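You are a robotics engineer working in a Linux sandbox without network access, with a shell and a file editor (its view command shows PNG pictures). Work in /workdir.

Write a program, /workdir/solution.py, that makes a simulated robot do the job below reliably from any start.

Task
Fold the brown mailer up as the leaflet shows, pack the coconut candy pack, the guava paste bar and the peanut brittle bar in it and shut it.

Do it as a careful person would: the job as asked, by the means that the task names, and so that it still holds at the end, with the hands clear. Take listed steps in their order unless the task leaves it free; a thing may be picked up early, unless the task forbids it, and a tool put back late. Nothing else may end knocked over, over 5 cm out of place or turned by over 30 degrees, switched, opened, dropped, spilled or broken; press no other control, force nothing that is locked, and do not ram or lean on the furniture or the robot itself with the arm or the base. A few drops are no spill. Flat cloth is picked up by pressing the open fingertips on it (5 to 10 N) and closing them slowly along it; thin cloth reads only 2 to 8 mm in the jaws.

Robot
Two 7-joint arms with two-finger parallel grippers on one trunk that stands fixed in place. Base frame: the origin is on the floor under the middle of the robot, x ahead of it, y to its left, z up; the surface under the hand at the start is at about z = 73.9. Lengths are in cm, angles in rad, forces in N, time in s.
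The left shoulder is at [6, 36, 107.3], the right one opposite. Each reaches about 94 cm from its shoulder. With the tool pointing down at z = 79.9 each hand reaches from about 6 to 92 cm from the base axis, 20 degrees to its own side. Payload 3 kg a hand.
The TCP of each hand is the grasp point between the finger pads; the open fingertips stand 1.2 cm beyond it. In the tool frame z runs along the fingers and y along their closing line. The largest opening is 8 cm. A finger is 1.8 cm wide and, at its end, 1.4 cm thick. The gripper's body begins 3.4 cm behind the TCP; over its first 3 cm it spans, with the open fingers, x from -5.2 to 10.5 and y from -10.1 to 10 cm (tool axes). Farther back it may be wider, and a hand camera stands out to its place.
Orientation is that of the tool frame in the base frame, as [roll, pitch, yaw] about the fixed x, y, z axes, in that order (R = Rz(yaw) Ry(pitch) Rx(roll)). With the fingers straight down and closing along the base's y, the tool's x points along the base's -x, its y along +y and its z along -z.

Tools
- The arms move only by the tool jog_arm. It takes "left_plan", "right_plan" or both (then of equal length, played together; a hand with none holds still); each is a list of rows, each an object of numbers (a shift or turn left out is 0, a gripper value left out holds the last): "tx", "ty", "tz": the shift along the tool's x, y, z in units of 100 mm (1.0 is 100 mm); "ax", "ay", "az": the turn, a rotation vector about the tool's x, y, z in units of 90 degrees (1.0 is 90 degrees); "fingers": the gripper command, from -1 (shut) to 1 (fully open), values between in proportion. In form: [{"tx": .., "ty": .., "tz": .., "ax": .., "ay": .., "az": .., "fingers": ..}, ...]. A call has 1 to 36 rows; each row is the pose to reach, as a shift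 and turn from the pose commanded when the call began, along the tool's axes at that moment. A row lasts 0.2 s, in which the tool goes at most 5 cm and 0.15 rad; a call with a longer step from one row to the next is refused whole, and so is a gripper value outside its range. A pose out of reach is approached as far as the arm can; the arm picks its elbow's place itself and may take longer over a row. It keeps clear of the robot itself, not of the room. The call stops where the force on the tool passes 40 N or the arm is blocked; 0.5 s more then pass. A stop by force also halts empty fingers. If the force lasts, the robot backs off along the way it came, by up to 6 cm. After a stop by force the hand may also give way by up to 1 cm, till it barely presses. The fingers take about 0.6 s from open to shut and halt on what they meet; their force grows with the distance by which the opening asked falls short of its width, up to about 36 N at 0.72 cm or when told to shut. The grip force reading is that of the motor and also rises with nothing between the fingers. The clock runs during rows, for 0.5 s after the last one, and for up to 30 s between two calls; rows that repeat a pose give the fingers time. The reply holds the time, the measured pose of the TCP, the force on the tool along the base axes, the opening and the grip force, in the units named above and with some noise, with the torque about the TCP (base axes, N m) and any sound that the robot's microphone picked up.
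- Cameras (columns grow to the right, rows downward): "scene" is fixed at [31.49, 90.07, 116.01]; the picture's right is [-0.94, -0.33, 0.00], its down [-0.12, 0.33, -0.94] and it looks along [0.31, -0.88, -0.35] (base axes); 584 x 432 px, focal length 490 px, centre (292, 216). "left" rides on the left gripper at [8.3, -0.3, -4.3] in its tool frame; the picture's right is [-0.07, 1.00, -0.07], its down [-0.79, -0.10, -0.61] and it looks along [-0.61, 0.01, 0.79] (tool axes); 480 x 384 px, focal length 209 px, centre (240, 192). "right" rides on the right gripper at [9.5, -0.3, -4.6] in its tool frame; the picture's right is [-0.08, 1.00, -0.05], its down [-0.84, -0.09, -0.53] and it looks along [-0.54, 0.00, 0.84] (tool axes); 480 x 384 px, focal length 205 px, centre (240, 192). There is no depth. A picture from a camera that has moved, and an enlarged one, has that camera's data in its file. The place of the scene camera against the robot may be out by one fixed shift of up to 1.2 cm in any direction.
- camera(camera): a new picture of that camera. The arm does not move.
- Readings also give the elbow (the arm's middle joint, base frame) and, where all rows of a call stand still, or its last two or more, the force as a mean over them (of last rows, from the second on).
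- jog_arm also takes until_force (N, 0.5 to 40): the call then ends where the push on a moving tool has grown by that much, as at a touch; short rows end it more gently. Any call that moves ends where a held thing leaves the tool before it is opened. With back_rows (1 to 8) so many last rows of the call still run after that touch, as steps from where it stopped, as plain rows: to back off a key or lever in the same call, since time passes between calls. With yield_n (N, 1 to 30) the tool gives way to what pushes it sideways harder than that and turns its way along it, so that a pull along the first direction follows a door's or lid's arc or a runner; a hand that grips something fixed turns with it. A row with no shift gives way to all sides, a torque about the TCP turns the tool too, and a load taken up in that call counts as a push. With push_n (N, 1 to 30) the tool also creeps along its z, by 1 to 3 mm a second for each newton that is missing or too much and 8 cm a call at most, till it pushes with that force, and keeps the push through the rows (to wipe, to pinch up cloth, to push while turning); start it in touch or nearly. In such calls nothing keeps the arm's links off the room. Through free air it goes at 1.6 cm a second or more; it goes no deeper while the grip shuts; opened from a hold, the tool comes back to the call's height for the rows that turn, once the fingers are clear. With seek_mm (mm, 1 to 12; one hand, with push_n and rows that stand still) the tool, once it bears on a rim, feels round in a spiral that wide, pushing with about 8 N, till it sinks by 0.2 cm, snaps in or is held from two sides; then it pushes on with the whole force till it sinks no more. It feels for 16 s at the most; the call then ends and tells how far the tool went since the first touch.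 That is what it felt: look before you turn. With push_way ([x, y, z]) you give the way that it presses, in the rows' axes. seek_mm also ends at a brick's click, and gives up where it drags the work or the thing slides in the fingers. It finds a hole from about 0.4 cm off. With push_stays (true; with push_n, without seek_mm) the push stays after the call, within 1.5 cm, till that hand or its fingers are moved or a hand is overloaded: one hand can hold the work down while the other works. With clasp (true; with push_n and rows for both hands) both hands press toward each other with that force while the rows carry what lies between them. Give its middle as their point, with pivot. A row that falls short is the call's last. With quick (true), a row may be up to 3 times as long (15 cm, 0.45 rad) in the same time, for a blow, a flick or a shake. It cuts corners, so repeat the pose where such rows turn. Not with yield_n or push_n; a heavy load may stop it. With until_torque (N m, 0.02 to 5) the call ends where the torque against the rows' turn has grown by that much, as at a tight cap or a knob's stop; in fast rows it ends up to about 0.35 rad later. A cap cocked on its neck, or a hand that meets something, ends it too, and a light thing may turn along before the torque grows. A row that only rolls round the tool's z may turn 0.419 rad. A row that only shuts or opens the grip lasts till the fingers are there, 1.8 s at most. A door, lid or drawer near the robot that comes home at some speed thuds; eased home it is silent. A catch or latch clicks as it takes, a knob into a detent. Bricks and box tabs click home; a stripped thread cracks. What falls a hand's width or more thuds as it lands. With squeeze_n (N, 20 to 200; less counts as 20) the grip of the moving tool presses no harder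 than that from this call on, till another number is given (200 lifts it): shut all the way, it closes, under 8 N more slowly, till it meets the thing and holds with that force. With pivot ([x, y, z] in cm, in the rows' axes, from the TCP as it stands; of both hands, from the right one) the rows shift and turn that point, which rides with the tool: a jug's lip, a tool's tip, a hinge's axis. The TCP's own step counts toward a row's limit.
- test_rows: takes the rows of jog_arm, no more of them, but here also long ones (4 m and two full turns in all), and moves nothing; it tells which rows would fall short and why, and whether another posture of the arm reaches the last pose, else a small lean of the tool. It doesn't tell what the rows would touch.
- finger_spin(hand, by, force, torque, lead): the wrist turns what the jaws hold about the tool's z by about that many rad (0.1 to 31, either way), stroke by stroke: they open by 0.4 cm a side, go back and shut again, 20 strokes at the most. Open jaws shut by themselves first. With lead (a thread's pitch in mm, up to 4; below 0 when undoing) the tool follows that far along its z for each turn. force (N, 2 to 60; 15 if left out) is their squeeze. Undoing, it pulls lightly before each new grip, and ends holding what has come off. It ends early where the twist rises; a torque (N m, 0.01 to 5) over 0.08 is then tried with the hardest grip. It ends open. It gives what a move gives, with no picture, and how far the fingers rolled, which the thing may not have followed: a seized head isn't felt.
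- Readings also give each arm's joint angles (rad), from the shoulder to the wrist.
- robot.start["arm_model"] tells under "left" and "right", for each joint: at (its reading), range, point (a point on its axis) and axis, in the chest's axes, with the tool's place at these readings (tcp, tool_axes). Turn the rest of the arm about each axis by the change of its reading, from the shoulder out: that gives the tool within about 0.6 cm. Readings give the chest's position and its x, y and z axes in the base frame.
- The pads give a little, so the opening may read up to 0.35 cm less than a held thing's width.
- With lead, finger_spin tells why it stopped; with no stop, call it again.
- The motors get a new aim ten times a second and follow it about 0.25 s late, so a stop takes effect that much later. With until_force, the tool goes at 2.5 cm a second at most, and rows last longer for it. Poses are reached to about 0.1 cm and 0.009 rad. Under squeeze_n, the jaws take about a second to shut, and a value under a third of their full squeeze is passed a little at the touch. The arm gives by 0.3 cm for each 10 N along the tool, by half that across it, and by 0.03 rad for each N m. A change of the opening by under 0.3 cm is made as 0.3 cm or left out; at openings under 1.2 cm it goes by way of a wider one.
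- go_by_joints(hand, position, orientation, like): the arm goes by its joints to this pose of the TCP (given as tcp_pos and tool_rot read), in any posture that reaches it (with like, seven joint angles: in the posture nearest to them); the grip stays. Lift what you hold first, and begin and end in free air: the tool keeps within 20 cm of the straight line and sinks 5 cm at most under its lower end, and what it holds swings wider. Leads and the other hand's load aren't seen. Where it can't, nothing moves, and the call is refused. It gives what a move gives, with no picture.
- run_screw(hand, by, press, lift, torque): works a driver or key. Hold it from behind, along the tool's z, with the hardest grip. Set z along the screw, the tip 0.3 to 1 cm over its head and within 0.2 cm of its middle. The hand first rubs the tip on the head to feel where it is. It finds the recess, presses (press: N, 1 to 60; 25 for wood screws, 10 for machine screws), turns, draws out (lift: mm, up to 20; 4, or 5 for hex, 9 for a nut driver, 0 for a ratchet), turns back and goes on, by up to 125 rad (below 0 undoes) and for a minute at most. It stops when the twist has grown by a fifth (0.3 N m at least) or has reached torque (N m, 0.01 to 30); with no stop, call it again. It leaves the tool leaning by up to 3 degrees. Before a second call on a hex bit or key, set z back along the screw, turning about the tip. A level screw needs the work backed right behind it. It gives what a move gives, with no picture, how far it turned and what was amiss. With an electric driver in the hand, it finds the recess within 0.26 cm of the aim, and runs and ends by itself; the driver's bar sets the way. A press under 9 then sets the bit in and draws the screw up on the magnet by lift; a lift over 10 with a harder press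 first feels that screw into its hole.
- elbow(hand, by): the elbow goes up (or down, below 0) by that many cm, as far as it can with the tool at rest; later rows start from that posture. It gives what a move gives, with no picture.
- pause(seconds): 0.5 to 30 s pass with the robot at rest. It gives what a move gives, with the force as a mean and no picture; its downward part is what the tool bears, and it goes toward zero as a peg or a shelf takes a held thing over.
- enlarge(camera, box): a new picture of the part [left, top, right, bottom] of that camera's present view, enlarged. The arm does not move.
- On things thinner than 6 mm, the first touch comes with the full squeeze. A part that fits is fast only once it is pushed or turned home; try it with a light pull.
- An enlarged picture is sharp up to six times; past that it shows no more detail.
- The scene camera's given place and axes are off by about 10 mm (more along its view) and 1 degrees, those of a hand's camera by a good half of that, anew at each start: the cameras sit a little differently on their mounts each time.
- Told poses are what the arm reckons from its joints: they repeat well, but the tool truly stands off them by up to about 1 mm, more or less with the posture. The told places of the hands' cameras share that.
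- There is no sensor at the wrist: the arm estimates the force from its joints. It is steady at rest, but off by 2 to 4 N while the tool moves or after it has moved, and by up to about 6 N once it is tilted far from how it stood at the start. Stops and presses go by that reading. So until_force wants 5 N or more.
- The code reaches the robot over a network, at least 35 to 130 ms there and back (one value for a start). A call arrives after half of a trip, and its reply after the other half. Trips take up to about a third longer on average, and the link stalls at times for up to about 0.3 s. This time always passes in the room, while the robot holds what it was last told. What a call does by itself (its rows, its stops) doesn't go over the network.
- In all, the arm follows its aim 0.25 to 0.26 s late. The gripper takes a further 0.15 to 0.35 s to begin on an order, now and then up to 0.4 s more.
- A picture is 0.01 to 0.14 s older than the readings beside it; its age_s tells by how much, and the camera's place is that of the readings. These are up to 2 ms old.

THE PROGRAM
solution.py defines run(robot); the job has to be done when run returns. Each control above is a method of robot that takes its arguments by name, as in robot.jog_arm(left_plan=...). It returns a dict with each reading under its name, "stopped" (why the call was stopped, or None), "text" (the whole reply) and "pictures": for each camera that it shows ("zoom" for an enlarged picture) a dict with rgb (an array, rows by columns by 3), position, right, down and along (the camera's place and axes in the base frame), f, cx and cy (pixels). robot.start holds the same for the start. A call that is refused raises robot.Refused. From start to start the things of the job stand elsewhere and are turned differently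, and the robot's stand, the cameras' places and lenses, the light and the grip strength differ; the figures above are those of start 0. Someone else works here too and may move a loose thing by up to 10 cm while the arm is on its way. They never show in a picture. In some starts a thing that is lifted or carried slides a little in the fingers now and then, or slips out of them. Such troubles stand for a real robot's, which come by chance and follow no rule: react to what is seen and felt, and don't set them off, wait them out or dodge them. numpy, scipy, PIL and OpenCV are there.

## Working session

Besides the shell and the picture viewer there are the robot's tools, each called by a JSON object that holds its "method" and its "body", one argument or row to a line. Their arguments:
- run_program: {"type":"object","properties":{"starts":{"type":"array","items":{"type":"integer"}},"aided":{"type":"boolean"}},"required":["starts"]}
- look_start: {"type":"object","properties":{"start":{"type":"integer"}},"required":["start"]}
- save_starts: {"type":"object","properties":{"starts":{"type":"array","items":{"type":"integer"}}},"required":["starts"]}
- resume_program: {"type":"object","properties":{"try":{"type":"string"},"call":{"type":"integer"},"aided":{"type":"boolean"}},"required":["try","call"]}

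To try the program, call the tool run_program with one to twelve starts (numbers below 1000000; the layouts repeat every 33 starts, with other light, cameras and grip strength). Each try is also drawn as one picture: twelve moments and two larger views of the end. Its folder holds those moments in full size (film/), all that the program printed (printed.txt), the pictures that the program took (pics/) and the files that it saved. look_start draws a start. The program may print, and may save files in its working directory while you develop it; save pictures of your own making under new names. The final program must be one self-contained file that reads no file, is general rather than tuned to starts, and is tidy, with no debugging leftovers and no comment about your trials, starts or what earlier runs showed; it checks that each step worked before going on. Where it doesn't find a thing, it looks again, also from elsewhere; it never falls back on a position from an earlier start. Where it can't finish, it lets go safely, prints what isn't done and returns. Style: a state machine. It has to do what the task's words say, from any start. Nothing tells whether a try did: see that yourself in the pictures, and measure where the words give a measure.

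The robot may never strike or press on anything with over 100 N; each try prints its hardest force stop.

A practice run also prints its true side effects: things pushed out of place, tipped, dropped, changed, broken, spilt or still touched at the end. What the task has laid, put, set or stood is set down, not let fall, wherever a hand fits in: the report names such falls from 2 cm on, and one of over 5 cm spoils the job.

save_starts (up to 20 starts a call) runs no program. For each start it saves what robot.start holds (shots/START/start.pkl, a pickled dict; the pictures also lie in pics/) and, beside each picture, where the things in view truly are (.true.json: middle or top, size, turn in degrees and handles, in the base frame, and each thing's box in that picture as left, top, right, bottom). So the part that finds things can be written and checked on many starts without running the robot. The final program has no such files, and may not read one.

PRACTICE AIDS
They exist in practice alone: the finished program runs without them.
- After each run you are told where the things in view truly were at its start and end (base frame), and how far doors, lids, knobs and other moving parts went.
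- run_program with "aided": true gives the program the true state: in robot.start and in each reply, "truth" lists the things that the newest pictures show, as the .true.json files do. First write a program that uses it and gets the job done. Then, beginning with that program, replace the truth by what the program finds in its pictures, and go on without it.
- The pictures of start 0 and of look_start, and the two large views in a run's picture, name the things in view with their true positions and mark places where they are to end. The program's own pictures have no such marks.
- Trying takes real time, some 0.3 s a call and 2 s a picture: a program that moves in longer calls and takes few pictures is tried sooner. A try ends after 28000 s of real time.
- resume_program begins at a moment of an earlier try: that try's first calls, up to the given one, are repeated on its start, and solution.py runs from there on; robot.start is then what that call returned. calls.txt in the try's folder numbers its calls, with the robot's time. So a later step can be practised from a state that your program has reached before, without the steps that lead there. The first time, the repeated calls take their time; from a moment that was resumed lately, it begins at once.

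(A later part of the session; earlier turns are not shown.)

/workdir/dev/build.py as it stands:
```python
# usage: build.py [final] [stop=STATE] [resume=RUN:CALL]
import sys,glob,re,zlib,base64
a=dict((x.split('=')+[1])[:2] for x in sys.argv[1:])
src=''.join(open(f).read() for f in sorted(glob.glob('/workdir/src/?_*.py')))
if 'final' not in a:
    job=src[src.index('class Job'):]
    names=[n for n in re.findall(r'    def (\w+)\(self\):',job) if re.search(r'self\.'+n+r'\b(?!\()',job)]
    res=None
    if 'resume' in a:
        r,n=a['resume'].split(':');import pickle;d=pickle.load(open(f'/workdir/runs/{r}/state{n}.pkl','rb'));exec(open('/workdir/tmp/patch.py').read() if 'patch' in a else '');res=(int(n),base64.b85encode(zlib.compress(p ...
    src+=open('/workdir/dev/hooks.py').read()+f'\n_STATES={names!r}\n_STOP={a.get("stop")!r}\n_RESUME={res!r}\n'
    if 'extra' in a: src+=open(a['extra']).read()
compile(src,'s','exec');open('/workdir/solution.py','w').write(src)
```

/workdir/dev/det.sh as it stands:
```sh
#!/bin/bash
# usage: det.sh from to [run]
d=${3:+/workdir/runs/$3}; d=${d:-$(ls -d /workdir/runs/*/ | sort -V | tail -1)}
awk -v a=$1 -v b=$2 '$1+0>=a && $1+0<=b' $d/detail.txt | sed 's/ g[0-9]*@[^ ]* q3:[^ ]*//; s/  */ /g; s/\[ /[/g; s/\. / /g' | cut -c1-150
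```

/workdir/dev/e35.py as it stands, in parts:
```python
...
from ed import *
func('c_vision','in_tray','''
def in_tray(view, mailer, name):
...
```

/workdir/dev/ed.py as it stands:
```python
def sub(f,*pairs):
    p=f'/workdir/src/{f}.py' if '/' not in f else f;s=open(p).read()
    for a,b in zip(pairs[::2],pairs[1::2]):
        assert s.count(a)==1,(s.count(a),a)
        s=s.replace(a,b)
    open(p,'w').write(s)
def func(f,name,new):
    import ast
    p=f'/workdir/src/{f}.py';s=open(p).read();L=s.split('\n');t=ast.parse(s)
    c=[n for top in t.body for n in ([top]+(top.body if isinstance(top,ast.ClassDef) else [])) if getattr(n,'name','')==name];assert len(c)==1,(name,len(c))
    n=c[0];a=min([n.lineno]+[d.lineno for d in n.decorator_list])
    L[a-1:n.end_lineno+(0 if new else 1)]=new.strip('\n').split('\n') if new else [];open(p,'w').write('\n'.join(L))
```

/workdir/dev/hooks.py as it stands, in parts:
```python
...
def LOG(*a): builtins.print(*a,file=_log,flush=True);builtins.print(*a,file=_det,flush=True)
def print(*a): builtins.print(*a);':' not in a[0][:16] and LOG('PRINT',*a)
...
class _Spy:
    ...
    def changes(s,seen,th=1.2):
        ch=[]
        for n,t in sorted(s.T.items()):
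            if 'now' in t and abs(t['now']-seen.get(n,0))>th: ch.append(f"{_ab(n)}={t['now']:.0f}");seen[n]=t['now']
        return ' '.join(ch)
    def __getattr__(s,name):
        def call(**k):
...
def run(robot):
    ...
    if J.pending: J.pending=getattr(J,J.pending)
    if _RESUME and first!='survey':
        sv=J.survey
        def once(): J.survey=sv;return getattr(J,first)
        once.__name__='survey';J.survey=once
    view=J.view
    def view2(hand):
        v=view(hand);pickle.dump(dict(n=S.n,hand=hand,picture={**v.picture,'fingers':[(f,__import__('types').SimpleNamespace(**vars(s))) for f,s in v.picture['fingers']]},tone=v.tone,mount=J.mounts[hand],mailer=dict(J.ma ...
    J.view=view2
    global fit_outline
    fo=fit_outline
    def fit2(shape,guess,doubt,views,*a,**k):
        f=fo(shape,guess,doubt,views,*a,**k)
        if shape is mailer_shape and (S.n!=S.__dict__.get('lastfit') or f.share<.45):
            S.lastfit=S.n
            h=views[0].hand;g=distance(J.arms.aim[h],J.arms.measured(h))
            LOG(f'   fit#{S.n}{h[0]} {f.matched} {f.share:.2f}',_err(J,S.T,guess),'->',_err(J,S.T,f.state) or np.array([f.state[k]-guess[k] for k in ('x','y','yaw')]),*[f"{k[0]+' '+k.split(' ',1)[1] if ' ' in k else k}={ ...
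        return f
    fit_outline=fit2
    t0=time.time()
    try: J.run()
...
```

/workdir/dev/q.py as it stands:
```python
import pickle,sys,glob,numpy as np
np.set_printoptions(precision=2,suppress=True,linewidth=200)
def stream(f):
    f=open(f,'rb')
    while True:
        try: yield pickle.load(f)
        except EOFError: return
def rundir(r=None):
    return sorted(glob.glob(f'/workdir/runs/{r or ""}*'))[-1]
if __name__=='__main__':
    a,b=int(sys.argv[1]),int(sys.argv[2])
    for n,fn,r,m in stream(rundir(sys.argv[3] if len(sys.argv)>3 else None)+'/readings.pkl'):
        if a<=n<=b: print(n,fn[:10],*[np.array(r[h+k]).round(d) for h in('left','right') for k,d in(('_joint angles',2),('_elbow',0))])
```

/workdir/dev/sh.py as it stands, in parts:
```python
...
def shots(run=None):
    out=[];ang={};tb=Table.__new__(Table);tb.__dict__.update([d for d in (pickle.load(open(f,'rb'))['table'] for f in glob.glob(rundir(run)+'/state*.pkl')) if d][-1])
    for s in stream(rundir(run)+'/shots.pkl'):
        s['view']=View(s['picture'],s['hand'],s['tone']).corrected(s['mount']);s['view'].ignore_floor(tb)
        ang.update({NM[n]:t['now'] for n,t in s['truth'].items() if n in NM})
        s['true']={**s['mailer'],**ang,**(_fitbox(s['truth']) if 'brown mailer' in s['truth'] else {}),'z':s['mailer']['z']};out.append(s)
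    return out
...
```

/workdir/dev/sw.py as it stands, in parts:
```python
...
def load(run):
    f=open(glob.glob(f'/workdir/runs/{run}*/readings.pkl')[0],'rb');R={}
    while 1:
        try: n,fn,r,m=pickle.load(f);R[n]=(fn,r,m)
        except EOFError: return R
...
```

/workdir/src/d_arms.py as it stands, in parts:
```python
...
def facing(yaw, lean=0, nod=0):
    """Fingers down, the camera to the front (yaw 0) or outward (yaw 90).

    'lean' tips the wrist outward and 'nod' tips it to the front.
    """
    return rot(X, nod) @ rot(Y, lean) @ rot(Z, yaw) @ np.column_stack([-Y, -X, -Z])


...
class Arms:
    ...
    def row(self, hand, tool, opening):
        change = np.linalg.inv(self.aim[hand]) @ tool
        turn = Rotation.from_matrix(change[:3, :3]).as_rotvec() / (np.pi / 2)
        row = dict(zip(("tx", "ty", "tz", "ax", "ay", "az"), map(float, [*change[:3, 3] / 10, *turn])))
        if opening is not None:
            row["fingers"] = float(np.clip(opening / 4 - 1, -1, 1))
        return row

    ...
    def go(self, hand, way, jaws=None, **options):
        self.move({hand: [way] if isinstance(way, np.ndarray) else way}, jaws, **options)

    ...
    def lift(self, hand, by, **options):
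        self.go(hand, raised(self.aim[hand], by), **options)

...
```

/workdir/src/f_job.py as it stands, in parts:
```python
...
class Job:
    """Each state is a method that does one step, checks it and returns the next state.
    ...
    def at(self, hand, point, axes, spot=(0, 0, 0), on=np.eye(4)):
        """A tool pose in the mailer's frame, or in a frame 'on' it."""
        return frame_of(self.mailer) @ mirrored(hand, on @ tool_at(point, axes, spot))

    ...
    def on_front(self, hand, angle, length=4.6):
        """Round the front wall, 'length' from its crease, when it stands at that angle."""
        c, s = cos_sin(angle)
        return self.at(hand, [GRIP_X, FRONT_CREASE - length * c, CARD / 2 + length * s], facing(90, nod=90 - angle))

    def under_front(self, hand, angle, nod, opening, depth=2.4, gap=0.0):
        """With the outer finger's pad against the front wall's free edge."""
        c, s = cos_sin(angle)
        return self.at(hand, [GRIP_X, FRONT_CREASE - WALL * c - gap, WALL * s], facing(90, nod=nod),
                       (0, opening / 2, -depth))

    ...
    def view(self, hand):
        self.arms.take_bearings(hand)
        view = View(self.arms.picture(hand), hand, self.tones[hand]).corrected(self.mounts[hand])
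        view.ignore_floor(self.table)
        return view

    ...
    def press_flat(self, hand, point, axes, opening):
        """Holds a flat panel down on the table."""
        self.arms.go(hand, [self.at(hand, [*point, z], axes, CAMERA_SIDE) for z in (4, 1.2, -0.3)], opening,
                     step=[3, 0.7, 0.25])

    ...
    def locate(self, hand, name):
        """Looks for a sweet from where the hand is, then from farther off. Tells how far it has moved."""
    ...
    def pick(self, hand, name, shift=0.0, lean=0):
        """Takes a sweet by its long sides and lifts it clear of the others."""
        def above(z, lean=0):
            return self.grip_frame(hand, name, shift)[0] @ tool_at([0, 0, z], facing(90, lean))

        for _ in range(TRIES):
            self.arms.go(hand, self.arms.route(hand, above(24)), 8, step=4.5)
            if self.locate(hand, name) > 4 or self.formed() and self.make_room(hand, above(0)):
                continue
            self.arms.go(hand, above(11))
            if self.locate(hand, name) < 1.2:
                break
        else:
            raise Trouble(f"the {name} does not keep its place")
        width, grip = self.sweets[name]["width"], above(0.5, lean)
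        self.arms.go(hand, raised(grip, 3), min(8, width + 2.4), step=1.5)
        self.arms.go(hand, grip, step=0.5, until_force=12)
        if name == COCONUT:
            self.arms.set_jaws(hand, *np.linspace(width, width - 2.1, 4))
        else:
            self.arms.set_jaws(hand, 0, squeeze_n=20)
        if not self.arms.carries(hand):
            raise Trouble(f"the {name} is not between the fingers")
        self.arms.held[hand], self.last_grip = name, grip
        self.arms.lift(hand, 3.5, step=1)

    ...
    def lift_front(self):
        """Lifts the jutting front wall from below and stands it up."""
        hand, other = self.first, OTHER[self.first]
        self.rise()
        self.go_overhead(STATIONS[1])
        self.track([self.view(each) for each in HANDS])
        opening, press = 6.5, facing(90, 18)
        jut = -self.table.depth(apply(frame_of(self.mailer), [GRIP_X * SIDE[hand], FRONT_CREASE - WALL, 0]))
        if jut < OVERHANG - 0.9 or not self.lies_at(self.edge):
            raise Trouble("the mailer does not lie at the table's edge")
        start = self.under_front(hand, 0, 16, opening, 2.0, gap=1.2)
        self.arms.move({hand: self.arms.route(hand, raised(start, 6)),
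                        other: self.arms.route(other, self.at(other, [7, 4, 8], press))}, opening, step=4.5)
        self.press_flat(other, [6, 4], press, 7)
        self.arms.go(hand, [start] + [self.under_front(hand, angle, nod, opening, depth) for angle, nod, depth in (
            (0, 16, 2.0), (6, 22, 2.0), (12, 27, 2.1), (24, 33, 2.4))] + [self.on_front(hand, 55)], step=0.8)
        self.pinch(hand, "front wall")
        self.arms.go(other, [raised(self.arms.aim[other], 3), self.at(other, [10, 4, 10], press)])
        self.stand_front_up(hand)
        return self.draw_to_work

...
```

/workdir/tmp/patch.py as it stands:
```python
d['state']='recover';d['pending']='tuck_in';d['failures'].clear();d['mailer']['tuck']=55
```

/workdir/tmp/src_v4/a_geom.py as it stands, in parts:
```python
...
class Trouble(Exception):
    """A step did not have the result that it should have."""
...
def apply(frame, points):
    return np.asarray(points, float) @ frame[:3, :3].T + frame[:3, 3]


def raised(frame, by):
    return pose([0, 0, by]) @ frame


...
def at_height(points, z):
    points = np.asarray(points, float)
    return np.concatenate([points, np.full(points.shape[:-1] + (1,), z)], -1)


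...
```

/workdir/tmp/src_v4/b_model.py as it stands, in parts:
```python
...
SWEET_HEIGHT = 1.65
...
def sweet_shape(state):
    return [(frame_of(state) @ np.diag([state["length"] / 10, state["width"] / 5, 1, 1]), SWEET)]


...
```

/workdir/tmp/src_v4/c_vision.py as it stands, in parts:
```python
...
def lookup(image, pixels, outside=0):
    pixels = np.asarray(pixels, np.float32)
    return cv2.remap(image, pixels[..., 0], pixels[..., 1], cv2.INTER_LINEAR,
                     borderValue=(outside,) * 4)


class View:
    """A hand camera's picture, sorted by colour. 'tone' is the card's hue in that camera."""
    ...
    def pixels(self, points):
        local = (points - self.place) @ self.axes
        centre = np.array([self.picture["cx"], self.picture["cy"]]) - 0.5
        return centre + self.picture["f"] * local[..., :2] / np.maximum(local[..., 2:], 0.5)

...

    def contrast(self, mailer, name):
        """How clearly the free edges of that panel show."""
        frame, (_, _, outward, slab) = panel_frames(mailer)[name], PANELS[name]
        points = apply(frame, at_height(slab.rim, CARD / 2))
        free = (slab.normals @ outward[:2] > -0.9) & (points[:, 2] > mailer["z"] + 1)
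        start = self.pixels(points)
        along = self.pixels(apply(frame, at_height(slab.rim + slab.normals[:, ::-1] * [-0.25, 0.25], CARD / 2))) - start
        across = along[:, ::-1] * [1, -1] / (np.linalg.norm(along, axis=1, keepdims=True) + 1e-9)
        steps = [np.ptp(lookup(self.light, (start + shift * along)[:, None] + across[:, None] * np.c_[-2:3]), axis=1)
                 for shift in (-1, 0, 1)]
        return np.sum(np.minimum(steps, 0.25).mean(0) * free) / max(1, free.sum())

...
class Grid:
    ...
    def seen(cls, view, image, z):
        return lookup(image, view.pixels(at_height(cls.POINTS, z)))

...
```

```bash
cd /workdir && bash dev/det.sh 46 56 108_start86; bash dev/det.sh 72 78 108_start86; python3 dev/q.py 73 78 108_start86; bash dev/det.sh 90 93 108_start95; bash dev/det.sh 113 121 108_start95; python3 - <<'EOF'
import pickle,types
for run,lo,hi in(('108_start86',44,62),('107_start59',292,312)):
  f=open(f'/workdir/runs/{run}/shots.pkl','rb')
  while True:
    try:d=pickle.load(f)
    except EOFError:break
    if lo<=d['n']<=hi:
        t=d['truth'].get('peanut brittle bar');s=d['sweets'].get('peanut brittle bar')
        print(run,d['n'],d['hand'],t and (t['centre'],t['yaw'],t['size']),{k:round(float(v),1) for k,v in s.items()})
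EOF
```

```text
47 pick lF[3 0 -2] R[15.6 27.6 24 ]F[2 -1 1]w8.0 [-0.07 -0.03 -0.0 0.0]
49 pick lF[4 0 -2] R[15.6 27.5 11 ]F[1 -1 1]w8.0 [-0.07 -0.03 -0.0 0.0]
51 pick lF[3 1 -1] R[15.6 27.4 3.5]F[1 0 3]w7.01 [-0.07 -0.03 -0.0 0.0]
52 pick lF[3 0 -1] R[15.6 27.5 0.5]F[2 1 2]w7.01 [-0.07 -0.03 -0.0 0.0]
53 pick lF[3 0 -1] R[15.6 27.5 0.5]F[2 1 2]w0.0 [-0.07 -0.03 -0.0 0.0]
54 let_go L[-47.4 -22.7 45.9]F[3 0 -1]w7.97 rF[2 2 2] [-0.07 -0.03 -0.0 0.0]
55 let_go lF[3 0 -1] R[15.6 27.5 0.5]F[2 1 2]w3.01 [-0.07 -0.03 -0.0 0.0]
56 withdraw lF[3 0 0] R[15.8 27.5 20.8]F[1 0 -2]w3.01 [-0.07 -0.03 -0.0 0.0]
73 lift_front L[-7.6 -10.8 4.8]F[2 0 1]w6.45 R[7 4 8.]F[0 -1 0]w6.45 [-0.06 0.01 -0.0 -0.2]
74 press_flat lF[2 0 1] R[5.1 4 0.6]F[-1 -6 20]w6.97 [-0.06 0.00 -0.0 -0.2]
75 lift_front L[-7.7 -10.7 -0.6]F[1 0 3]w6.45 rF[-1 -6 20] [-0.06 0.00 -0.0 -0.2]
76 lift_front L[-7.7 -10.7 -0.6]F[1 0 2]w6.45 rF[-1 -6 20] [-0.06 0.00 -0.0 -0.2]
77 lift_front L[-7.7 -10.7 -0.6]F[1 0 2]w6.45 rF[-1 -6 20] [-0.06 0.00 -0.0 -0.2]
78 lift_front L[-7.7 -10.7 -0.6]F[1 0 2]w6.45 rF[-1 -6 20] [-0.05 0.00 -0.0 -0.2]
73 lift_front [ 0.99  0.45  0.21  2.3  -0.87  0.49  0.52] [ 16.  18. 132.] [ 0.09  0.09  0.22  2.76  0.93  0.37 -2.27] [ 17. -33. 138.]
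74 press_flat [ 0.99  0.45  0.21  2.3  -0.86  0.49  0.52] [ 16.  18. 132.] [ 0.05  0.4   0.34  2.63  1.25  0.19 -2.58] [ 25. -32. 133.]
75 lift_front [ 1.05  0.6   0.13  2.23 -0.99  0.42  0.64] [ 17.  14. 129.] [ 0.05  0.4   0.34  2.63  1.25  0.19 -2.58] [ 25. -32. 133.]
76 lift_front [ 1.05  0.6   0.14  2.23 -0.99  0.42  0.64] [ 17.  14. 129.] [ 0.05  0.4   0.34  2.63  1.25  0.19 -2.58] [ 25. -32. 133.]
77 lift_front [ 1.05  0.6   0.14  2.23 -0.99  0.42  0.64] [ 17.  14. 129.] [ 0.05  0.4   0.34  2.63  1.25  0.19 -2.58] [ 25. -32. 133.]
78 lift_front [ 1.05  0.6   0.14  2.23 -0.99  0.42  0.64] [ 17.  14. 129.] [ 0.05  0.4   0.34  2.63  1.25  0.19 -2.58] [ 25. -32. 133.]
90 lift_front L[-7.6 -10.5 4.9]F[0 0 0]w6.51 R[7 3.9 8 ]F[2 1 1]w6.47 [0.02 -0.03 -0.0 -0.1]
91 press_flat lF[0 1 0] R[5.1 3.9 0.6]F[3 1 17]w6.94 [0.03 -0.03 -0.0 -0.1]
92 lift_front L[-7.6 -9.9 -0.7]F[1 0 0]w6.51 rF[2 3 3] [0.04 -0.01 -0.0 -0.2]
93 let_go L[-7.5 -10 -0.7]F[1 1 0]w8.0 rF[2 3 3] [0.04 -0.01 -0.0 -0.2]
113 lift_front L[-7.7 -10.7 4.9]F[0 0 1]w6.51 R[6.9 4 7.9]F[2 1 1]w6.51 [0.02 -0.05 -0.0 -0.1]
114 press_flat lF[1 1 2] R[5.2 4 0.6]F[1 0 25]w6.98 [0.02 -0.05 -0.0 -0.1]
115 lift_front L[-7.7 -9 1.6]F[0 -1 0]w6.51 rF[2 3 6] FW=6 [0.09 0.34 0.2 -2.1 t1]
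116 lift_front lF[1 -1 0] R[5.3 4.1 0.6]F[4 3 24]w6.98 [0.06 0.37 -0.0 -2.5]
117 lift_front L[-7.6 -8.5 4 ]F[2 -1 -3]w6.55 rF[5 3 24] FW=23 [0.03 0.44 -0.0 -2.7]
118 pinch L[-7.5 -8.5 3.9]F[2 -2 0]w1.33 rF[4 3 24] FW=44 [0.01 0.47 -0.0 -3.0]
119 pinch L[-7.5 -8.3 4.1]F[0 1 4]w0.39 rF[4 3 24] FW=50 [0.01 0.47 -0.0 -3.0]
120 lift_front lF[1 2 6] R[10 3.9 9.8]F[2 2 -1]w6.98 [-0.10 0.66 0.1 -1.6 t1]
121 stand_front_up L[-7.5 -5.6 5.4]F[0 0 6]w0.27 rF[2 2 0] FW=88 [-0.41 0.25 0.1 -0.1]
108_start86 45 left ([49.5, -49.2, 73.9], 168.0, [9.9, 4.6, 1.5]) {'z': 73.2, 'length': 9.9, 'width': 4.6, 'x': 49.4, 'y': -49.3, 'yaw': 168.2}
108_start86 46 right ([49.5, -49.2, 73.9], 168.0, [9.9, 4.6, 1.5]) {'z': 73.2, 'length': 9.9, 'width': 4.6, 'x': 49.4, 'y': -49.3, 'yaw': 168.2}
108_start86 48 right ([49.5, -49.2, 73.9], 168.0, [9.9, 4.6, 1.5]) {'z': 73.2, 'length': 9.9, 'width': 4.6, 'x': 49.5, 'y': -49.3, 'yaw': 167.8}
108_start86 50 right ([49.5, -49.2, 73.9], 168.0, [9.9, 4.6, 1.5]) {'z': 73.2, 'length': 9.8, 'width': 4.7, 'x': 49.4, 'y': -49.2, 'yaw': 168.1}
108_start86 59 left ([57.9, -53.9, 73.9], 171.0, [9.9, 4.6, 1.5]) {'z': 73.2, 'length': 9.6, 'width': 4.6, 'x': 49.3, 'y': -49.2, 'yaw': 168.4}
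108_start86 60 right ([57.9, -53.9, 73.9], 171.0, [9.9, 4.6, 1.5]) {'z': 73.2, 'length': 9.6, 'width': 4.6, 'x': 49.3, 'y': -49.2, 'yaw': 168.4}
108_start86 62 left ([57.9, -53.9, 73.9], 171.0, [9.9, 4.6, 1.5]) {'z': 73.2, 'length': 9.8, 'width': 4.5, 'x': 57.9, 'y': -53.9, 'yaw': 172.0}
107_start59 293 left ([48.6, 35.0, 75.2], 157.0, [10.6, 4.9, 1.6]) {'z': 74.4, 'length': 10.7, 'width': 5.1, 'x': 48.7, 'y': 35.0, 'yaw': 157.3}
107_start59 295 left ([48.6, 35.0, 75.2], 157.0, [10.6, 4.9, 1.6]) {'z': 74.4, 'length': 10.7, 'width': 5.1, 'x': 48.7, 'y': 35.0, 'yaw': 157.3}
107_start59 297 left ([48.6, 35.0, 75.2], 157.0, [10.6, 4.9, 1.6]) {'z': 74.4, 'length': 10.6, 'width': 5.1, 'x': 48.6, 'y': 35.0, 'yaw': 157.3}
107_start59 309 left ([55.3, 36.3, 75.2], 156.0, [10.6, 4.9, 1.6]) {'z': 74.4, 'length': 10.4, 'width': 4.9, 'x': 48.6, 'y': 35.1, 'yaw': 157.3}
107_start59 311 left ([55.3, 36.3, 75.2], 156.0, [10.6, 4.9, 1.6]) {'z': 74.4, 'length': 10.4, 'width': 4.9, 'x': 48.6, 'y': 35.1, 'yaw': 157.3}
```

View /workdir/runs/108_start86/film.png

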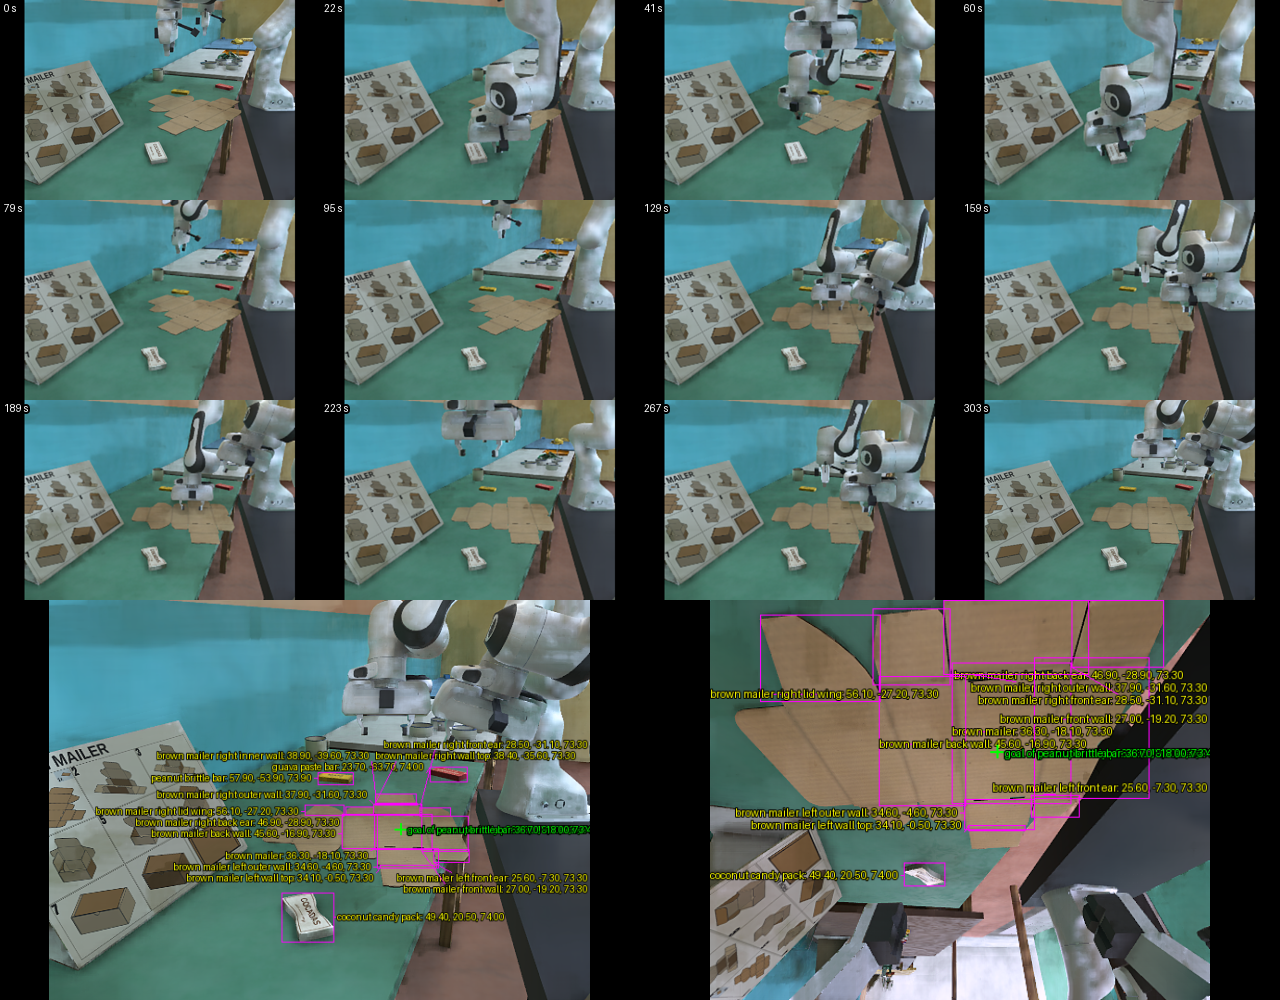

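```bash
cd /workdir && cat > tmp/e.py <<'EOF'
import sys;sys.path.insert(0,'dev')
from ed import *
sub('f_job','opening, press = 6.5, facing(90, 18)','opening, press = 7.9, facing(90, 18)',
'self.under_front(hand, 0, 16, opening, 2.0, gap=1.2)','self.under_front(hand, 0, 14, opening, 1.3, gap=1.2)',
'(0, 16, 2.0), (6, 22, 2.0), (12, 27, 2.1), (24, 33, 2.4))]','(0, 14, 1.3), (6, 20, 1.5), (12, 25, 1.7), (24, 32, 2.3))]',
'''            if self.locate(hand, name) < 1.2:
                break
        else:
            raise Trouble(f"the {name} does not keep its place")
        width, grip = self.sweets[name]["width"], above(0.5, lean)
        self.arms.go(hand, raised(grip, 3), min(8, width + 2.4), step=1.5)
        self.arms.go(hand, grip, step=0.5, until_force=12)
''','''            if self.locate(hand, name) < 1.2:
                break
        else:
            raise Trouble(f"the {name} does not keep its place")
        width, grip = self.sweets[name]["width"], above(0.5, lean)
        self.arms.go(hand, raised(grip, 2.5), min(8, width + 2.4), step=1.5)
        self.view(hand)
        self.arms.go(hand, grip, step=0.5, until_force=12)
        self.view(hand)
''')
sub('dev/hooks.py',"        return ' '.join(ch)\n","""            if n in SWEETS and seen is s.seen2 and np.abs(np.subtract([*t['centre'],t['tilt']/10],seen.get(n,0))).max()>.25: ch.append(f"{n[:3]}={t['centre']}t{t['tilt']}".replace(' ',''));seen[n]=[*t['centre'],t['tilt']/10]
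        return ' '.join(ch)
""")
EOF
python3 tmp/e.py; cat > tmp/x1.py <<'EOF'

_pf=Job.press_flat
def _pf2(self,*a):
    _pf(self,*a);h=self.first
    way=[self.under_front(h,0,14,7.9,1.3,gap=1.2)]+[self.under_front(h,a,n,7.9,d) for a,n,d in ((0, 14, 1.3), (6, 20, 1.5), (12, 25, 1.7), (24, 32, 2.3))]+[self.on_front(h,55)]
    for dz in (0,.3,.6,1.0):
        r=self.robot._r.test_rows(**{h+'_plan':[self.arms.row(h,raised(t,-dz),None) for t in way]});LOG('TEST',dz,r['text'][:300])
Job.press_flat=_pf2
EOF
python3 dev/build.py resume=108_start86:46 stop=crease_back extra=tmp/x1.py
```

```text
(no output)
```

{"method": "resume_program", "body": {
  "try": "108_start86",
  "call": 46,
  "aided": true
}}

```text
start 86: the program ran to its end; ended at 77 s after 1 calls; force stops 0; side effects: none; picture: runs/109_start86/film.png
truly, at the start (base frame, cm): brown mailer middle [35.0, -21.0, 73.3], turned -123.0 degrees; coconut candy pack middle [49.5, 17.2, 73.9]; brown mailer inside top [35.3, -21.2, 73.4], turned -123.0 degrees; guava paste bar middle [23.7, -63.7, 74.0], turned -35.0 degrees; peanut brittle bar middle [49.5, -49.2, 73.9], turned 168.0 degrees; brown mailer left inner wall middle [46.9, -2.9, 73.3], turned to 0.0 degrees (shut 90.0, open 0.0); brown mailer left wall top middle [44.7, -6.2, 73.3], turned to 0.0 degrees (shut 90.0, open 0.0); brown mailer left outer wall middle [42.5, -9.7, 73.3], turned to -0.0 degrees (shut 90.0, open 0.0); brown mailer left back ear middle [49.3, -16.1, 73.3], turned to 0.0 degrees (shut 90.0, open 0.0); brown mailer left front ear middle [33.9, -5.9, 73.3], turned to -0.0 degrees (shut 90.0, open 0.0); brown mailer left lid wing middle [56.8, -21.6, 73.3], turned to 0.0 degrees (shut 90.0, open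 0.0); brown mailer right lid wing middle [44.2, -40.8, 73.3], turned to 0.0 degrees (shut 90.0, open 0.0); brown mailer back wall middle [42.9, -26.2, 73.3], turned to -0.0 degrees (shut 90.0, open 0.0); brown mailer right back ear middle [36.1, -36.2, 73.3], turned to 0.0 degrees (shut 90.0, open 0.0); brown mailer front wall middle [27.2, -15.9, 73.3], turned to -0.0 degrees (shut 90.0, open 0.0); brown mailer right inner wall middle [23.1, -39.2, 73.3], turned to 0.0 degrees (shut 90.0, open 0.0)
truly, at the end (base frame, cm): brown mailer middle [35.0, -21.0, 73.3], turned -123.0 degrees; coconut candy pack middle [49.4, 20.5, 74.0]; brown mailer inside top [35.3, -21.2, 73.4], turned -123.0 degrees; guava paste bar middle [23.7, -63.7, 74.0], turned -35.0 degrees; peanut brittle bar middle [49.5, -49.2, 73.9], turned 168.0 degrees; brown mailer right lid wing middle [44.2, -40.8, 73.3], turned to 0.0 degrees (shut 90.0, open 0.0); brown mailer tuck flap middle [58.0, -36.1, 73.3], turned to -0.0 degrees (shut 90.0, open 0.0); brown mailer lid middle [50.6, -31.3, 73.3], turned to -0.0 degrees (shut 90.0, open 0.0); brown mailer right back ear middle [36.1, -36.2, 73.3], turned to 0.0 degrees (shut 90.0, open 0.0); brown mailer back wall middle [42.9, -26.2, 73.3], turned to -0.0 degrees (shut 90.0, open 0.0); brown mailer right outer wall middle [27.5, -32.4, 73.3], turned to -0.0 degrees (shut 90.0, open 0.0); brown mailer right wall top middle [25.3, -35.8, 73.3], turned to 0.0 degrees (shut 90.0, open 0.0); brown mailer right inner wall middle [23.1, -39.2, 73.3], turned to 0.0 degrees (shut 90.0, open 0.0); brown mailer left lid wing middle [56.8, -21.6, 73.3], turned to 0.0 degrees (shut 90.0, open 0.0); enamel mug middle [68.2, -77.8, 77.0], turned -128.0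 degrees; brown mailer left back ear middle [49.3, -16.1, 73.3], turned to 0.0 degrees (shut 90.0, open 0.0)
truly, parts that move: brown mailer left inner wall turns from 90 (shut) to 0 (open) degrees: 0 at the start, 0 to 0 on the way, 0 at the end; brown mailer left wall top turns from 90 (shut) to 0 (open) degrees: 0 at the start, 0 to 0 on the way, 0 at the end; brown mailer left outer wall turns from 90 (shut) to 0 (open) degrees: -0 at the start, -0 to -0 on the way, -0 at the end; brown mailer left back ear turns from 90 (shut) to 0 (open) degrees: 0 at the start, 0 to 0 on the way, 0 at the end; brown mailer left front ear turns from 90 (shut) to 0 (open) degrees: -0 at the start, -0 to -0 on the way, -0 at the end; brown mailer left lid wing turns from 90 (shut) to 0 (open) degrees: 0 at the start, 0 to 0 on the way, 0 at the end; brown mailer right lid wing turns from 90 (shut) to 0 (open) degrees: 0 at the start, 0 to 0 on the way, 0 at the end; brown mailer back wall turns from 90 (shut) to 0 (open) degrees: -0 at the start, -0 to -0 on the way, -0 at the end
```

```bash
cd /workdir && bash dev/brief.sh 1; bash dev/det.sh 46 58; bash dev/det.sh 74 90
```

```text
== /workdir/runs/109_start86/
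park_sweet#46 
  File "solution.py", line 1788, in call
    builtins.print(s.n,f.f_code.co_name,*o,s.changes(s.seen2),_err(J,s.T),file=_det,flush=True)
                                           ~~~~~~~~~^^^^^^^^^
  File "solution.py", line 1771, in changes
    if n in SWEETS and seen is s.seen2 and np.abs(np.subtract([*t['centre'],t['tilt']/10],seen.get(n,0))).max()>.25: ch.append(f"{n[:3]}={t['centre']}t{t['tilt']}".replace(' ',''));seen[n]=[*t['centre'],t['tilt']/10]
                                                                            ~^^^^^^^^
KeyError: 'tilt'
work [ 40 -18 -82] [ 36.67 -18.01 -82.  ] left
 END#47 t77 real2
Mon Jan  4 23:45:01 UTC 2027
```

```bash
cd /workdir && sed -i "s|t\['tilt'\]/10|t.get('tilt',0)/10|g; s|t{t\['tilt'\]}\"|t{t.get('tilt','')}\"|" dev/hooks.py && python3 dev/build.py resume=108_start86:46 stop=crease_back extra=tmp/x1.py
```

```text
(no output)
```

{"method": "resume_program", "body": {
  "try": "108_start86",
  "call": 46,
  "aided": true
}}

```text
start 86: the program ran to its end; ended at 170 s after 52 calls; force stops 0; side effects: sweets box front is still touched; picture: runs/110_start86/film.png
truly, at the start (base frame, cm): brown mailer middle [35.0, -21.0, 73.3], turned -123.0 degrees; coconut candy pack middle [49.5, 17.2, 73.9]; brown mailer inside top [35.3, -21.2, 73.4], turned -123.0 degrees; guava paste bar middle [23.7, -63.7, 74.0], turned -35.0 degrees; peanut brittle bar middle [49.5, -49.2, 73.9], turned 168.0 degrees; brown mailer left inner wall middle [46.9, -2.9, 73.3], turned to 0.0 degrees (shut 90.0, open 0.0); brown mailer left wall top middle [44.7, -6.2, 73.3], turned to 0.0 degrees (shut 90.0, open 0.0); brown mailer left outer wall middle [42.5, -9.7, 73.3], turned to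 -0.0 degrees (shut 90.0, open 0.0); brown mailer left back ear middle [49.3, -16.1, 73.3], turned to 0.0 degrees (shut 90.0, open 0.0); brown mailer left front ear middle [33.9, -5.9, 73.3], turned to -0.0 degrees (shut 90.0, open 0.0); brown mailer left lid wing middle [56.8, -21.6, 73.3], turned to 0.0 degrees (shut 90.0, open 0.0); brown mailer right lid wing middle [44.2, -40.8, 73.3], turned to 0.0 degrees (shut 90.0, open 0.0); brown mailer back wall middle [42.9, -26.2, 73.3], turned to -0.0 degrees (shut 90.0, open 0.0); brown mailer right back ear middle [36.1, -36.2, 73.3], turned to 0.0 degrees (shut 90.0, open 0.0); brown mailer front wall middle [27.2, -15.9, 73.3], turned to -0.0 degrees (shut 90.0, open 0.0); brown mailer right inner wall middle [23.1, -39.2, 73.3], turned to 0.0 degrees (shut 90.0, open 0.0)
truly, at the end (base frame, cm): brown mailer middle [40.0, -17.7, 73.3], turned -82.0 degrees; coconut candy pack middle [49.4, 20.5, 74.0]; brown mailer inside top [40.4, -17.6, 73.4], turned -82.0 degrees; guava paste bar middle [23.7, -63.7, 74.0], turned -35.0 degrees; peanut brittle bar middle [57.9, -53.9, 73.9], turned 171.0 degrees; brown mailer left front ear middle [32.7, -6.5, 76.9], turned to 0.0 degrees (shut 90.0, open 0.0); brown mailer front wall middle [34.4, -18.5, 77.0], turned to 89.0 degrees (shut 90.0, open 0.0); brown mailer left outer wall middle [38.2, -4.2, 73.3], turned to 0.4 degrees (shut 90.0, open 0.0); brown mailer left wall top middle [37.6, -0.2, 73.3], turned to 0.0 degrees (shut 90.0, open 0.0); brown mailer left back ear middle [45.8, -4.8, 76.4], turned to 0.3 degrees (shut 90.0, open 0.0); brown mailer back wall middle [47.5, -16.7, 76.6], turned to 60.5 degrees (shut 90.0, open 0.0); brown mailer left inner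 wall middle [37.1, 3.8, 73.4], turned to -0.0 degrees (shut 90.0, open 0.0); brown mailer left lid wing middle [50.4, -4.7, 84.5], turned to 0.4 degrees (shut 90.0, open 0.0); brown mailer right front ear middle [36.0, -30.4, 76.9], turned to 0.0 degrees (shut 90.0, open 0.0); brown mailer right lid wing middle [53.4, -27.5, 84.6], turned to 0.5 degrees (shut 90.0, open 0.0); brown mailer lid middle [52.0, -16.1, 84.6], turned to 0.1 degrees (shut 90.0, open 0.0)
truly, parts that move: brown mailer left inner wall turns from 90 (shut) to 0 (open) degrees: 0 at the start, 0 to 0 on the way, -0 at the end; brown mailer left wall top turns from 90 (shut) to 0 (open) degrees: 0 at the start, 0 to 0 on the way, 0 at the end; brown mailer left outer wall turns from 90 (shut) to 0 (open) degrees: -0 at the start, -0.2 to 0.4 on the way, 0.4 at the end; brown mailer left back ear turns from 90 (shut) to 0 (open) degrees: 0 at the start, 0 to 0.4 on the way, 0.3 at the end; brown mailer left front ear turns from 90 (shut) to 0 (open) degrees: -0 at the start, -0 to -0 on the way, 0 at the end; brown mailer left lid wing turns from 90 (shut) to 0 (open) degrees: 0 at the start, 0 to 0.4 on the way, 0.4 at the end; brown mailer right lid wing turns from 90 (shut) to 0 (open) degrees: 0 at the start, 0 to 0.5 on the way, 0.5 at the end; brown mailer back wall turns from 90 (shut) to 0 (open) degrees: -0 at the start, -0 to 132.7 on the way, 60.5 at the end
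park_sweet: the peanut brittle bar is not between the fingers
Not done: back wall, left ears, right ears, left wall, right wall, coconut candy pack, guava paste bar, peanut brittle bar, left wing, right wing, lid.
```

```bash
cd /workdir && bash dev/brief.sh 1; bash dev/det.sh 46 58; bash dev/det.sh 74 90
```

```text
== /workdir/runs/110_start86/
park_sweet#46 
   TROUBLE 55 park_sweet>pick the peanut brittle bar is not between the fingers
 recover#55 plan_slide#58 slide_blank#62 lift_front#70 
TEST 0 every row is in reach
TEST 0.3 every row is in reach
TEST 0.6 every row is in reach
TEST 1.0 left hand would fall short: row 1, 2, 3, 4, 5 (row 1: the arm would meet the robot's body; short by 0.4 cm and 0.0 rad; another posture of the arm reaches the last pose)
 draw_to_work#81 fold_back#86 (b60|BW60) crease_back#94 
work [ 40 -18 -82] [ 36.67 -18.01 -82.  ] left
 END#94 t169 real143
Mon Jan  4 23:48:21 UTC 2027
47 pick lF[2 0 -1] R[15.6 27.7 24 ]F[2 -1 3]w8.0 coc=[49.4,20.5,74.0]t gua=[23.7,-63.7,74.0]t0 pea=[49.5,-49.2,73.9]t0 [-0.07 -0.03 -0.0 0.0]
49 pick lF[3 -1 -1] R[15.6 27.5 11 ]F[2 -2 2]w8.0 [-0.07 -0.03 -0.0 0.0]
51 pick lF[2 -1 0] R[15.7 27.4 3.1]F[3 -1 1]w7.01 pea=[57.9,-53.9,73.9]t0 [-0.07 -0.03 -0.0 0.0]
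53 pick lF[1 -1 0] R[15.7 27.4 0.4]F[2 -1 3]w7.01 [-0.07 -0.03 -0.0 0.0]
55 pick lF[1 -1 0] R[15.7 27.4 0.4]F[2 -1 3]w0.0 [-0.07 -0.03 -0.0 0.0]
56 let_go L[-47.4 -22.7 45.9]F[1 -1 0]w7.97 rF[2 -1 3] [-0.07 -0.03 -0.0 0.0]
57 let_go lF[1 -1 0] R[15.7 27.4 0.4]F[2 -1 3]w3.01 [-0.07 -0.03 -0.0 0.0]
58 withdraw lF[2 0 0] R[15.7 27.3 20.8]F[2 -1 0]w3.01 [-0.07 -0.03 -0.0 0.0]
75 lift_front L[-7.5 -10.2 5.7]F[2 -1 2]w7.94 R[6.9 4 8 ]F[0 -2 1]w7.97 [-0.04 0.02 -0.0 -0.1]
76 press_flat lF[2 -1 2] R[5.1 4 0.5]F[0 -4 18]w6.94 [-0.04 0.02 -0.0 -0.1]
77 lift_front L[-7.6 -8.3 3.8]F[0 -3 -3]w8.0 rF[2 3 18] FW=19 [0.04 0.41 -0.0 -1.1]
78 pinch L[-7.5 -8.4 3.9]F[1 -4 -1]w1.36 rF[2 3 18] FW=45 [-0.02 0.51 -0.0 -1.7]
79 pinch L[-7.5 -8.2 4.1]F[4 0 3]w0.34 rF[2 3 18] FW=51 [-0.02 0.50 -0.0 -1.7]
80 lift_front lF[2 0 5] R[9.9 3.9 10 ]F[0 -2 0]w6.97 [-0.06 0.51 -0.0 -1.3]
81 stand_front_up L[-7.5 -5.6 5.4]F[2 -1 4]w0.28 rF[0 -3 0] FW=88 [-0.21 0.14 -0.0 -0.7]
82 draw_to L[-6.9 -2.1 5.3]F[0 -2 6]w0.28 R[10.5 7.6 10 ]F[0 -3 1]w6.97 FW=90 [0.27 3.54 -0.0 -0.2]
83 set_down L[-7.5 -5.6 5.3]F[-3 -3 13]w0.28 rF[0 -3 1] [-0.34 -0.02 -0.0 -0.2]
84 set_down L[-7.5 -5.6 5.3]F[0 -3 6]w0.28 rF[0 -3 1] [-0.34 -0.02 -0.0 -0.2]
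85 look lF[0 -1 5] R[17.9 -3.1 21.1]F[1 -1 0]w7.97 [-0.33 0.05 -0.0 -0.4]
87 fold_back lF[1 -1 5] R[6.5 19.2 0.6]F[1 -8 19]w0.0 [-0.00 0.05 -0.0 -0.0]
88 fold_back L[-7.2 13.8 13.7]F[1 0 6]w0.28 rF[2 -3 16] BW=133 FW=-43 [-0.01 9.87 4.2 -0.4 t133]
89 fold_back lF[2 0 6] rF[2 -3 15] [-0.03 9.88 4.2 -0.5 t133]
90 lower_base L[-7.2 3.7 16.4]F[-1 0 2]w0.28 rF[2 -2 15] BW=78 FW=12 [-0.06 4.80 5.5 -0.4 t78]
```

```bash
cd /workdir && cat > tmp/e.py <<'EOF'
import sys;sys.path.insert(0,'dev')
from ed import *
sub('f_job','opening, press = 7.9, facing(90, 18)','opening, press = 7.9, facing(90, 24)',
'self.press_flat(other, [6, 4], press, 7)','self.press_flat(other, [3, 4], press, opening)',
'self.at(other, [7, 4, 8], press)','self.at(other, [6, 4, 8], press)',
'''            if self.locate(hand, name) < 1.2:
                break
        else:
            raise Trouble(f"the {name} does not keep its place")
        width, grip = self.sweets[name]["width"], above(0.5, lean)
        self.arms.go(hand, raised(grip, 2.5), min(8, width + 2.4), step=1.5)
        self.view(hand)
        self.arms.go(hand, grip, step=0.5, until_force=12)
        self.view(hand)
''','''            if self.locate(hand, name) > 1.2:
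                continue
            width, grip = self.sweets[name]["width"], above(0.5, lean)
            self.arms.go(hand, raised(grip, 2.5), min(8, width + 2.4), step=1.5)
            if self.view(hand).bare_share(self.sweets[name]) < 0.1:
                break
            self.arms.lift(hand, 8)
        else:
            raise Trouble(f"the {name} does not keep its place")
        self.arms.go(hand, grip, step=0.5, until_force=12)
''')
sub('c_vision','''    def contrast(self''','''    def bare_share(self, sweet):
        """On how much of a sweet's place the table shows."""
        (frame, _), = sweet_shape(sweet)
        points = apply(frame, at_height(np.mgrid[-4.5:5:0.5, -1.5:2:0.5].T, SWEET_HEIGHT / 2))
        return lookup(self.table, self.pixels(points)).mean()

    def contrast(self''')
sub('dev/hooks.py',"    J.view=view2\n","""    J.view=view2
    bs=View.bare_share
    def bs2(v,s): r=bs(v,s);r>.005 and LOG('BARE',S.n,round(float(r),3));return r
    View.bare_share=bs2
""")
EOF
python3 tmp/e.py; python3 dev/build.py resume=108_start86:46
```

```text
(no output)
```

{"method": "resume_program", "body": {
  "try": "108_start86",
  "call": 46,
  "aided": true
}}

```text
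start 86: the program ran to its end; ended at 826 s after 344 calls; force stops 0; side effects: none; picture: runs/111_start86/film.png
truly, at the start (base frame, cm): brown mailer middle [35.0, -21.0, 73.3], turned -123.0 degrees; coconut candy pack middle [49.5, 17.2, 73.9]; brown mailer inside top [35.3, -21.2, 73.4], turned -123.0 degrees; guava paste bar middle [23.7, -63.7, 74.0], turned -35.0 degrees; peanut brittle bar middle [49.5, -49.2, 73.9], turned 168.0 degrees; brown mailer left inner wall middle [46.9, -2.9, 73.3], turned to 0.0 degrees (shut 90.0, open 0.0); brown mailer left wall top middle [44.7, -6.2, 73.3], turned to 0.0 degrees (shut 90.0, open 0.0); brown mailer left outer wall middle [42.5, -9.7, 73.3], turned to -0.0 degrees (shut 90.0, open 0.0); brown mailer left back ear middle [49.3, -16.1, 73.3], turned to 0.0 degrees (shut 90.0, open 0.0); brown mailer left front ear middle [33.9, -5.9, 73.3], turned to -0.0 degrees (shut 90.0, open 0.0); brown mailer left lid wing middle [56.8, -21.6, 73.3], turned to 0.0 degrees (shut 90.0, open 0.0); brown mailer right lid wing middle [44.2, -40.8, 73.3], turned to 0.0 degrees (shut 90.0, open 0.0); brown mailer back wall middle [42.9, -26.2, 73.3], turned to -0.0 degrees (shut 90.0, open 0.0); brown mailer right back ear middle [36.1, -36.2, 73.3], turned to 0.0 degrees (shut 90.0, open 0.0); brown mailer front wall middle [27.2, -15.9, 73.3], turned to -0.0 degrees (shut 90.0, open 0.0); brown mailer right inner wall middle [23.1, -39.2, 73.3], turned to 0.0 degrees (shut 90.0, open 0.0)
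truly, at the end (base frame, cm): brown mailer right wall top middle [40.4, -27.5, 80.8], turned to 89.8 degrees (shut 90.0, open 0.0); brown mailer right inner wall middle [40.4, -27.1, 77.1], turned to 89.6 degrees (shut 90.0, open 0.0); brown mailer lid middle [39.4, -18.0, 80.7], turned to 89.5 degrees (shut 90.0, open 0.0); brown mailer tuck flap middle [34.0, -18.6, 77.3], turned to 90.2 degrees (shut 90.0, open 0.0); brown mailer front wall middle [33.7, -18.7, 77.0], turned to 89.3 degrees (shut 90.0, open 0.0); brown mailer back wall middle [44.9, -17.4, 77.0], turned to 91.0 degrees (shut 90.0, open 0.0); brown mailer left wall top middle [38.2, -8.6, 80.8], turned to 89.6 degrees (shut 90.0, open 0.0); brown mailer left lid wing middle [38.5, -9.7, 78.0], turned to 97.9 degrees (shut 90.0, open 0.0); brown mailer left inner wall middle [38.3, -8.9, 77.1], turned to 89.8 degrees (shut 90.0, open 0.0); brown mailer left outer wall middle [38.2, -8.2, 77.1], turned to 89.6 degrees (shut 90.0, open 0.0)
truly, parts that move: brown mailer left inner wall turns from 90 (shut) to 0 (open) degrees: 0 at the start, 0 to 99.6 on the way, 89.8 at the end; brown mailer left wall top turns from 90 (shut) to 0 (open) degrees: 0 at the start, 0 to 99.6 on the way, 89.6 at the end; brown mailer left outer wall turns from 90 (shut) to 0 (open) degrees: -0 at the start, -1.4 to 90.3 on the way, 89.6 at the end; brown mailer left back ear turns from 90 (shut) to 0 (open) degrees: 0 at the start, -72.7 to 155.5 on the way, 89.5 at the end; brown mailer left front ear turns from 90 (shut) to 0 (open) degrees: -0 at the start, -0 to 150.7 on the way, 89.5 at the end; brown mailer left lid wing turns from 90 (shut) to 0 (open) degrees: 0 at the start, -0.1 to 166.5 on the way, 97.9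 at the end; brown mailer right lid wing turns from 90 (shut) to 0 (open) degrees: 0 at the start, 0 to 163 on the way, 95.6 at the end; brown mailer back wall turns from 90 (shut) to 0 (open) degrees: -0 at the start, -0 to 160.8 on the way, 91 at the end
fold_wall: right hand out of reach, approached as far as the arm can: row 1 (row 1: the arm would meet the other arm; short by 0.3 cm and 0.0 rad)
The mailer is packed and shut.
```

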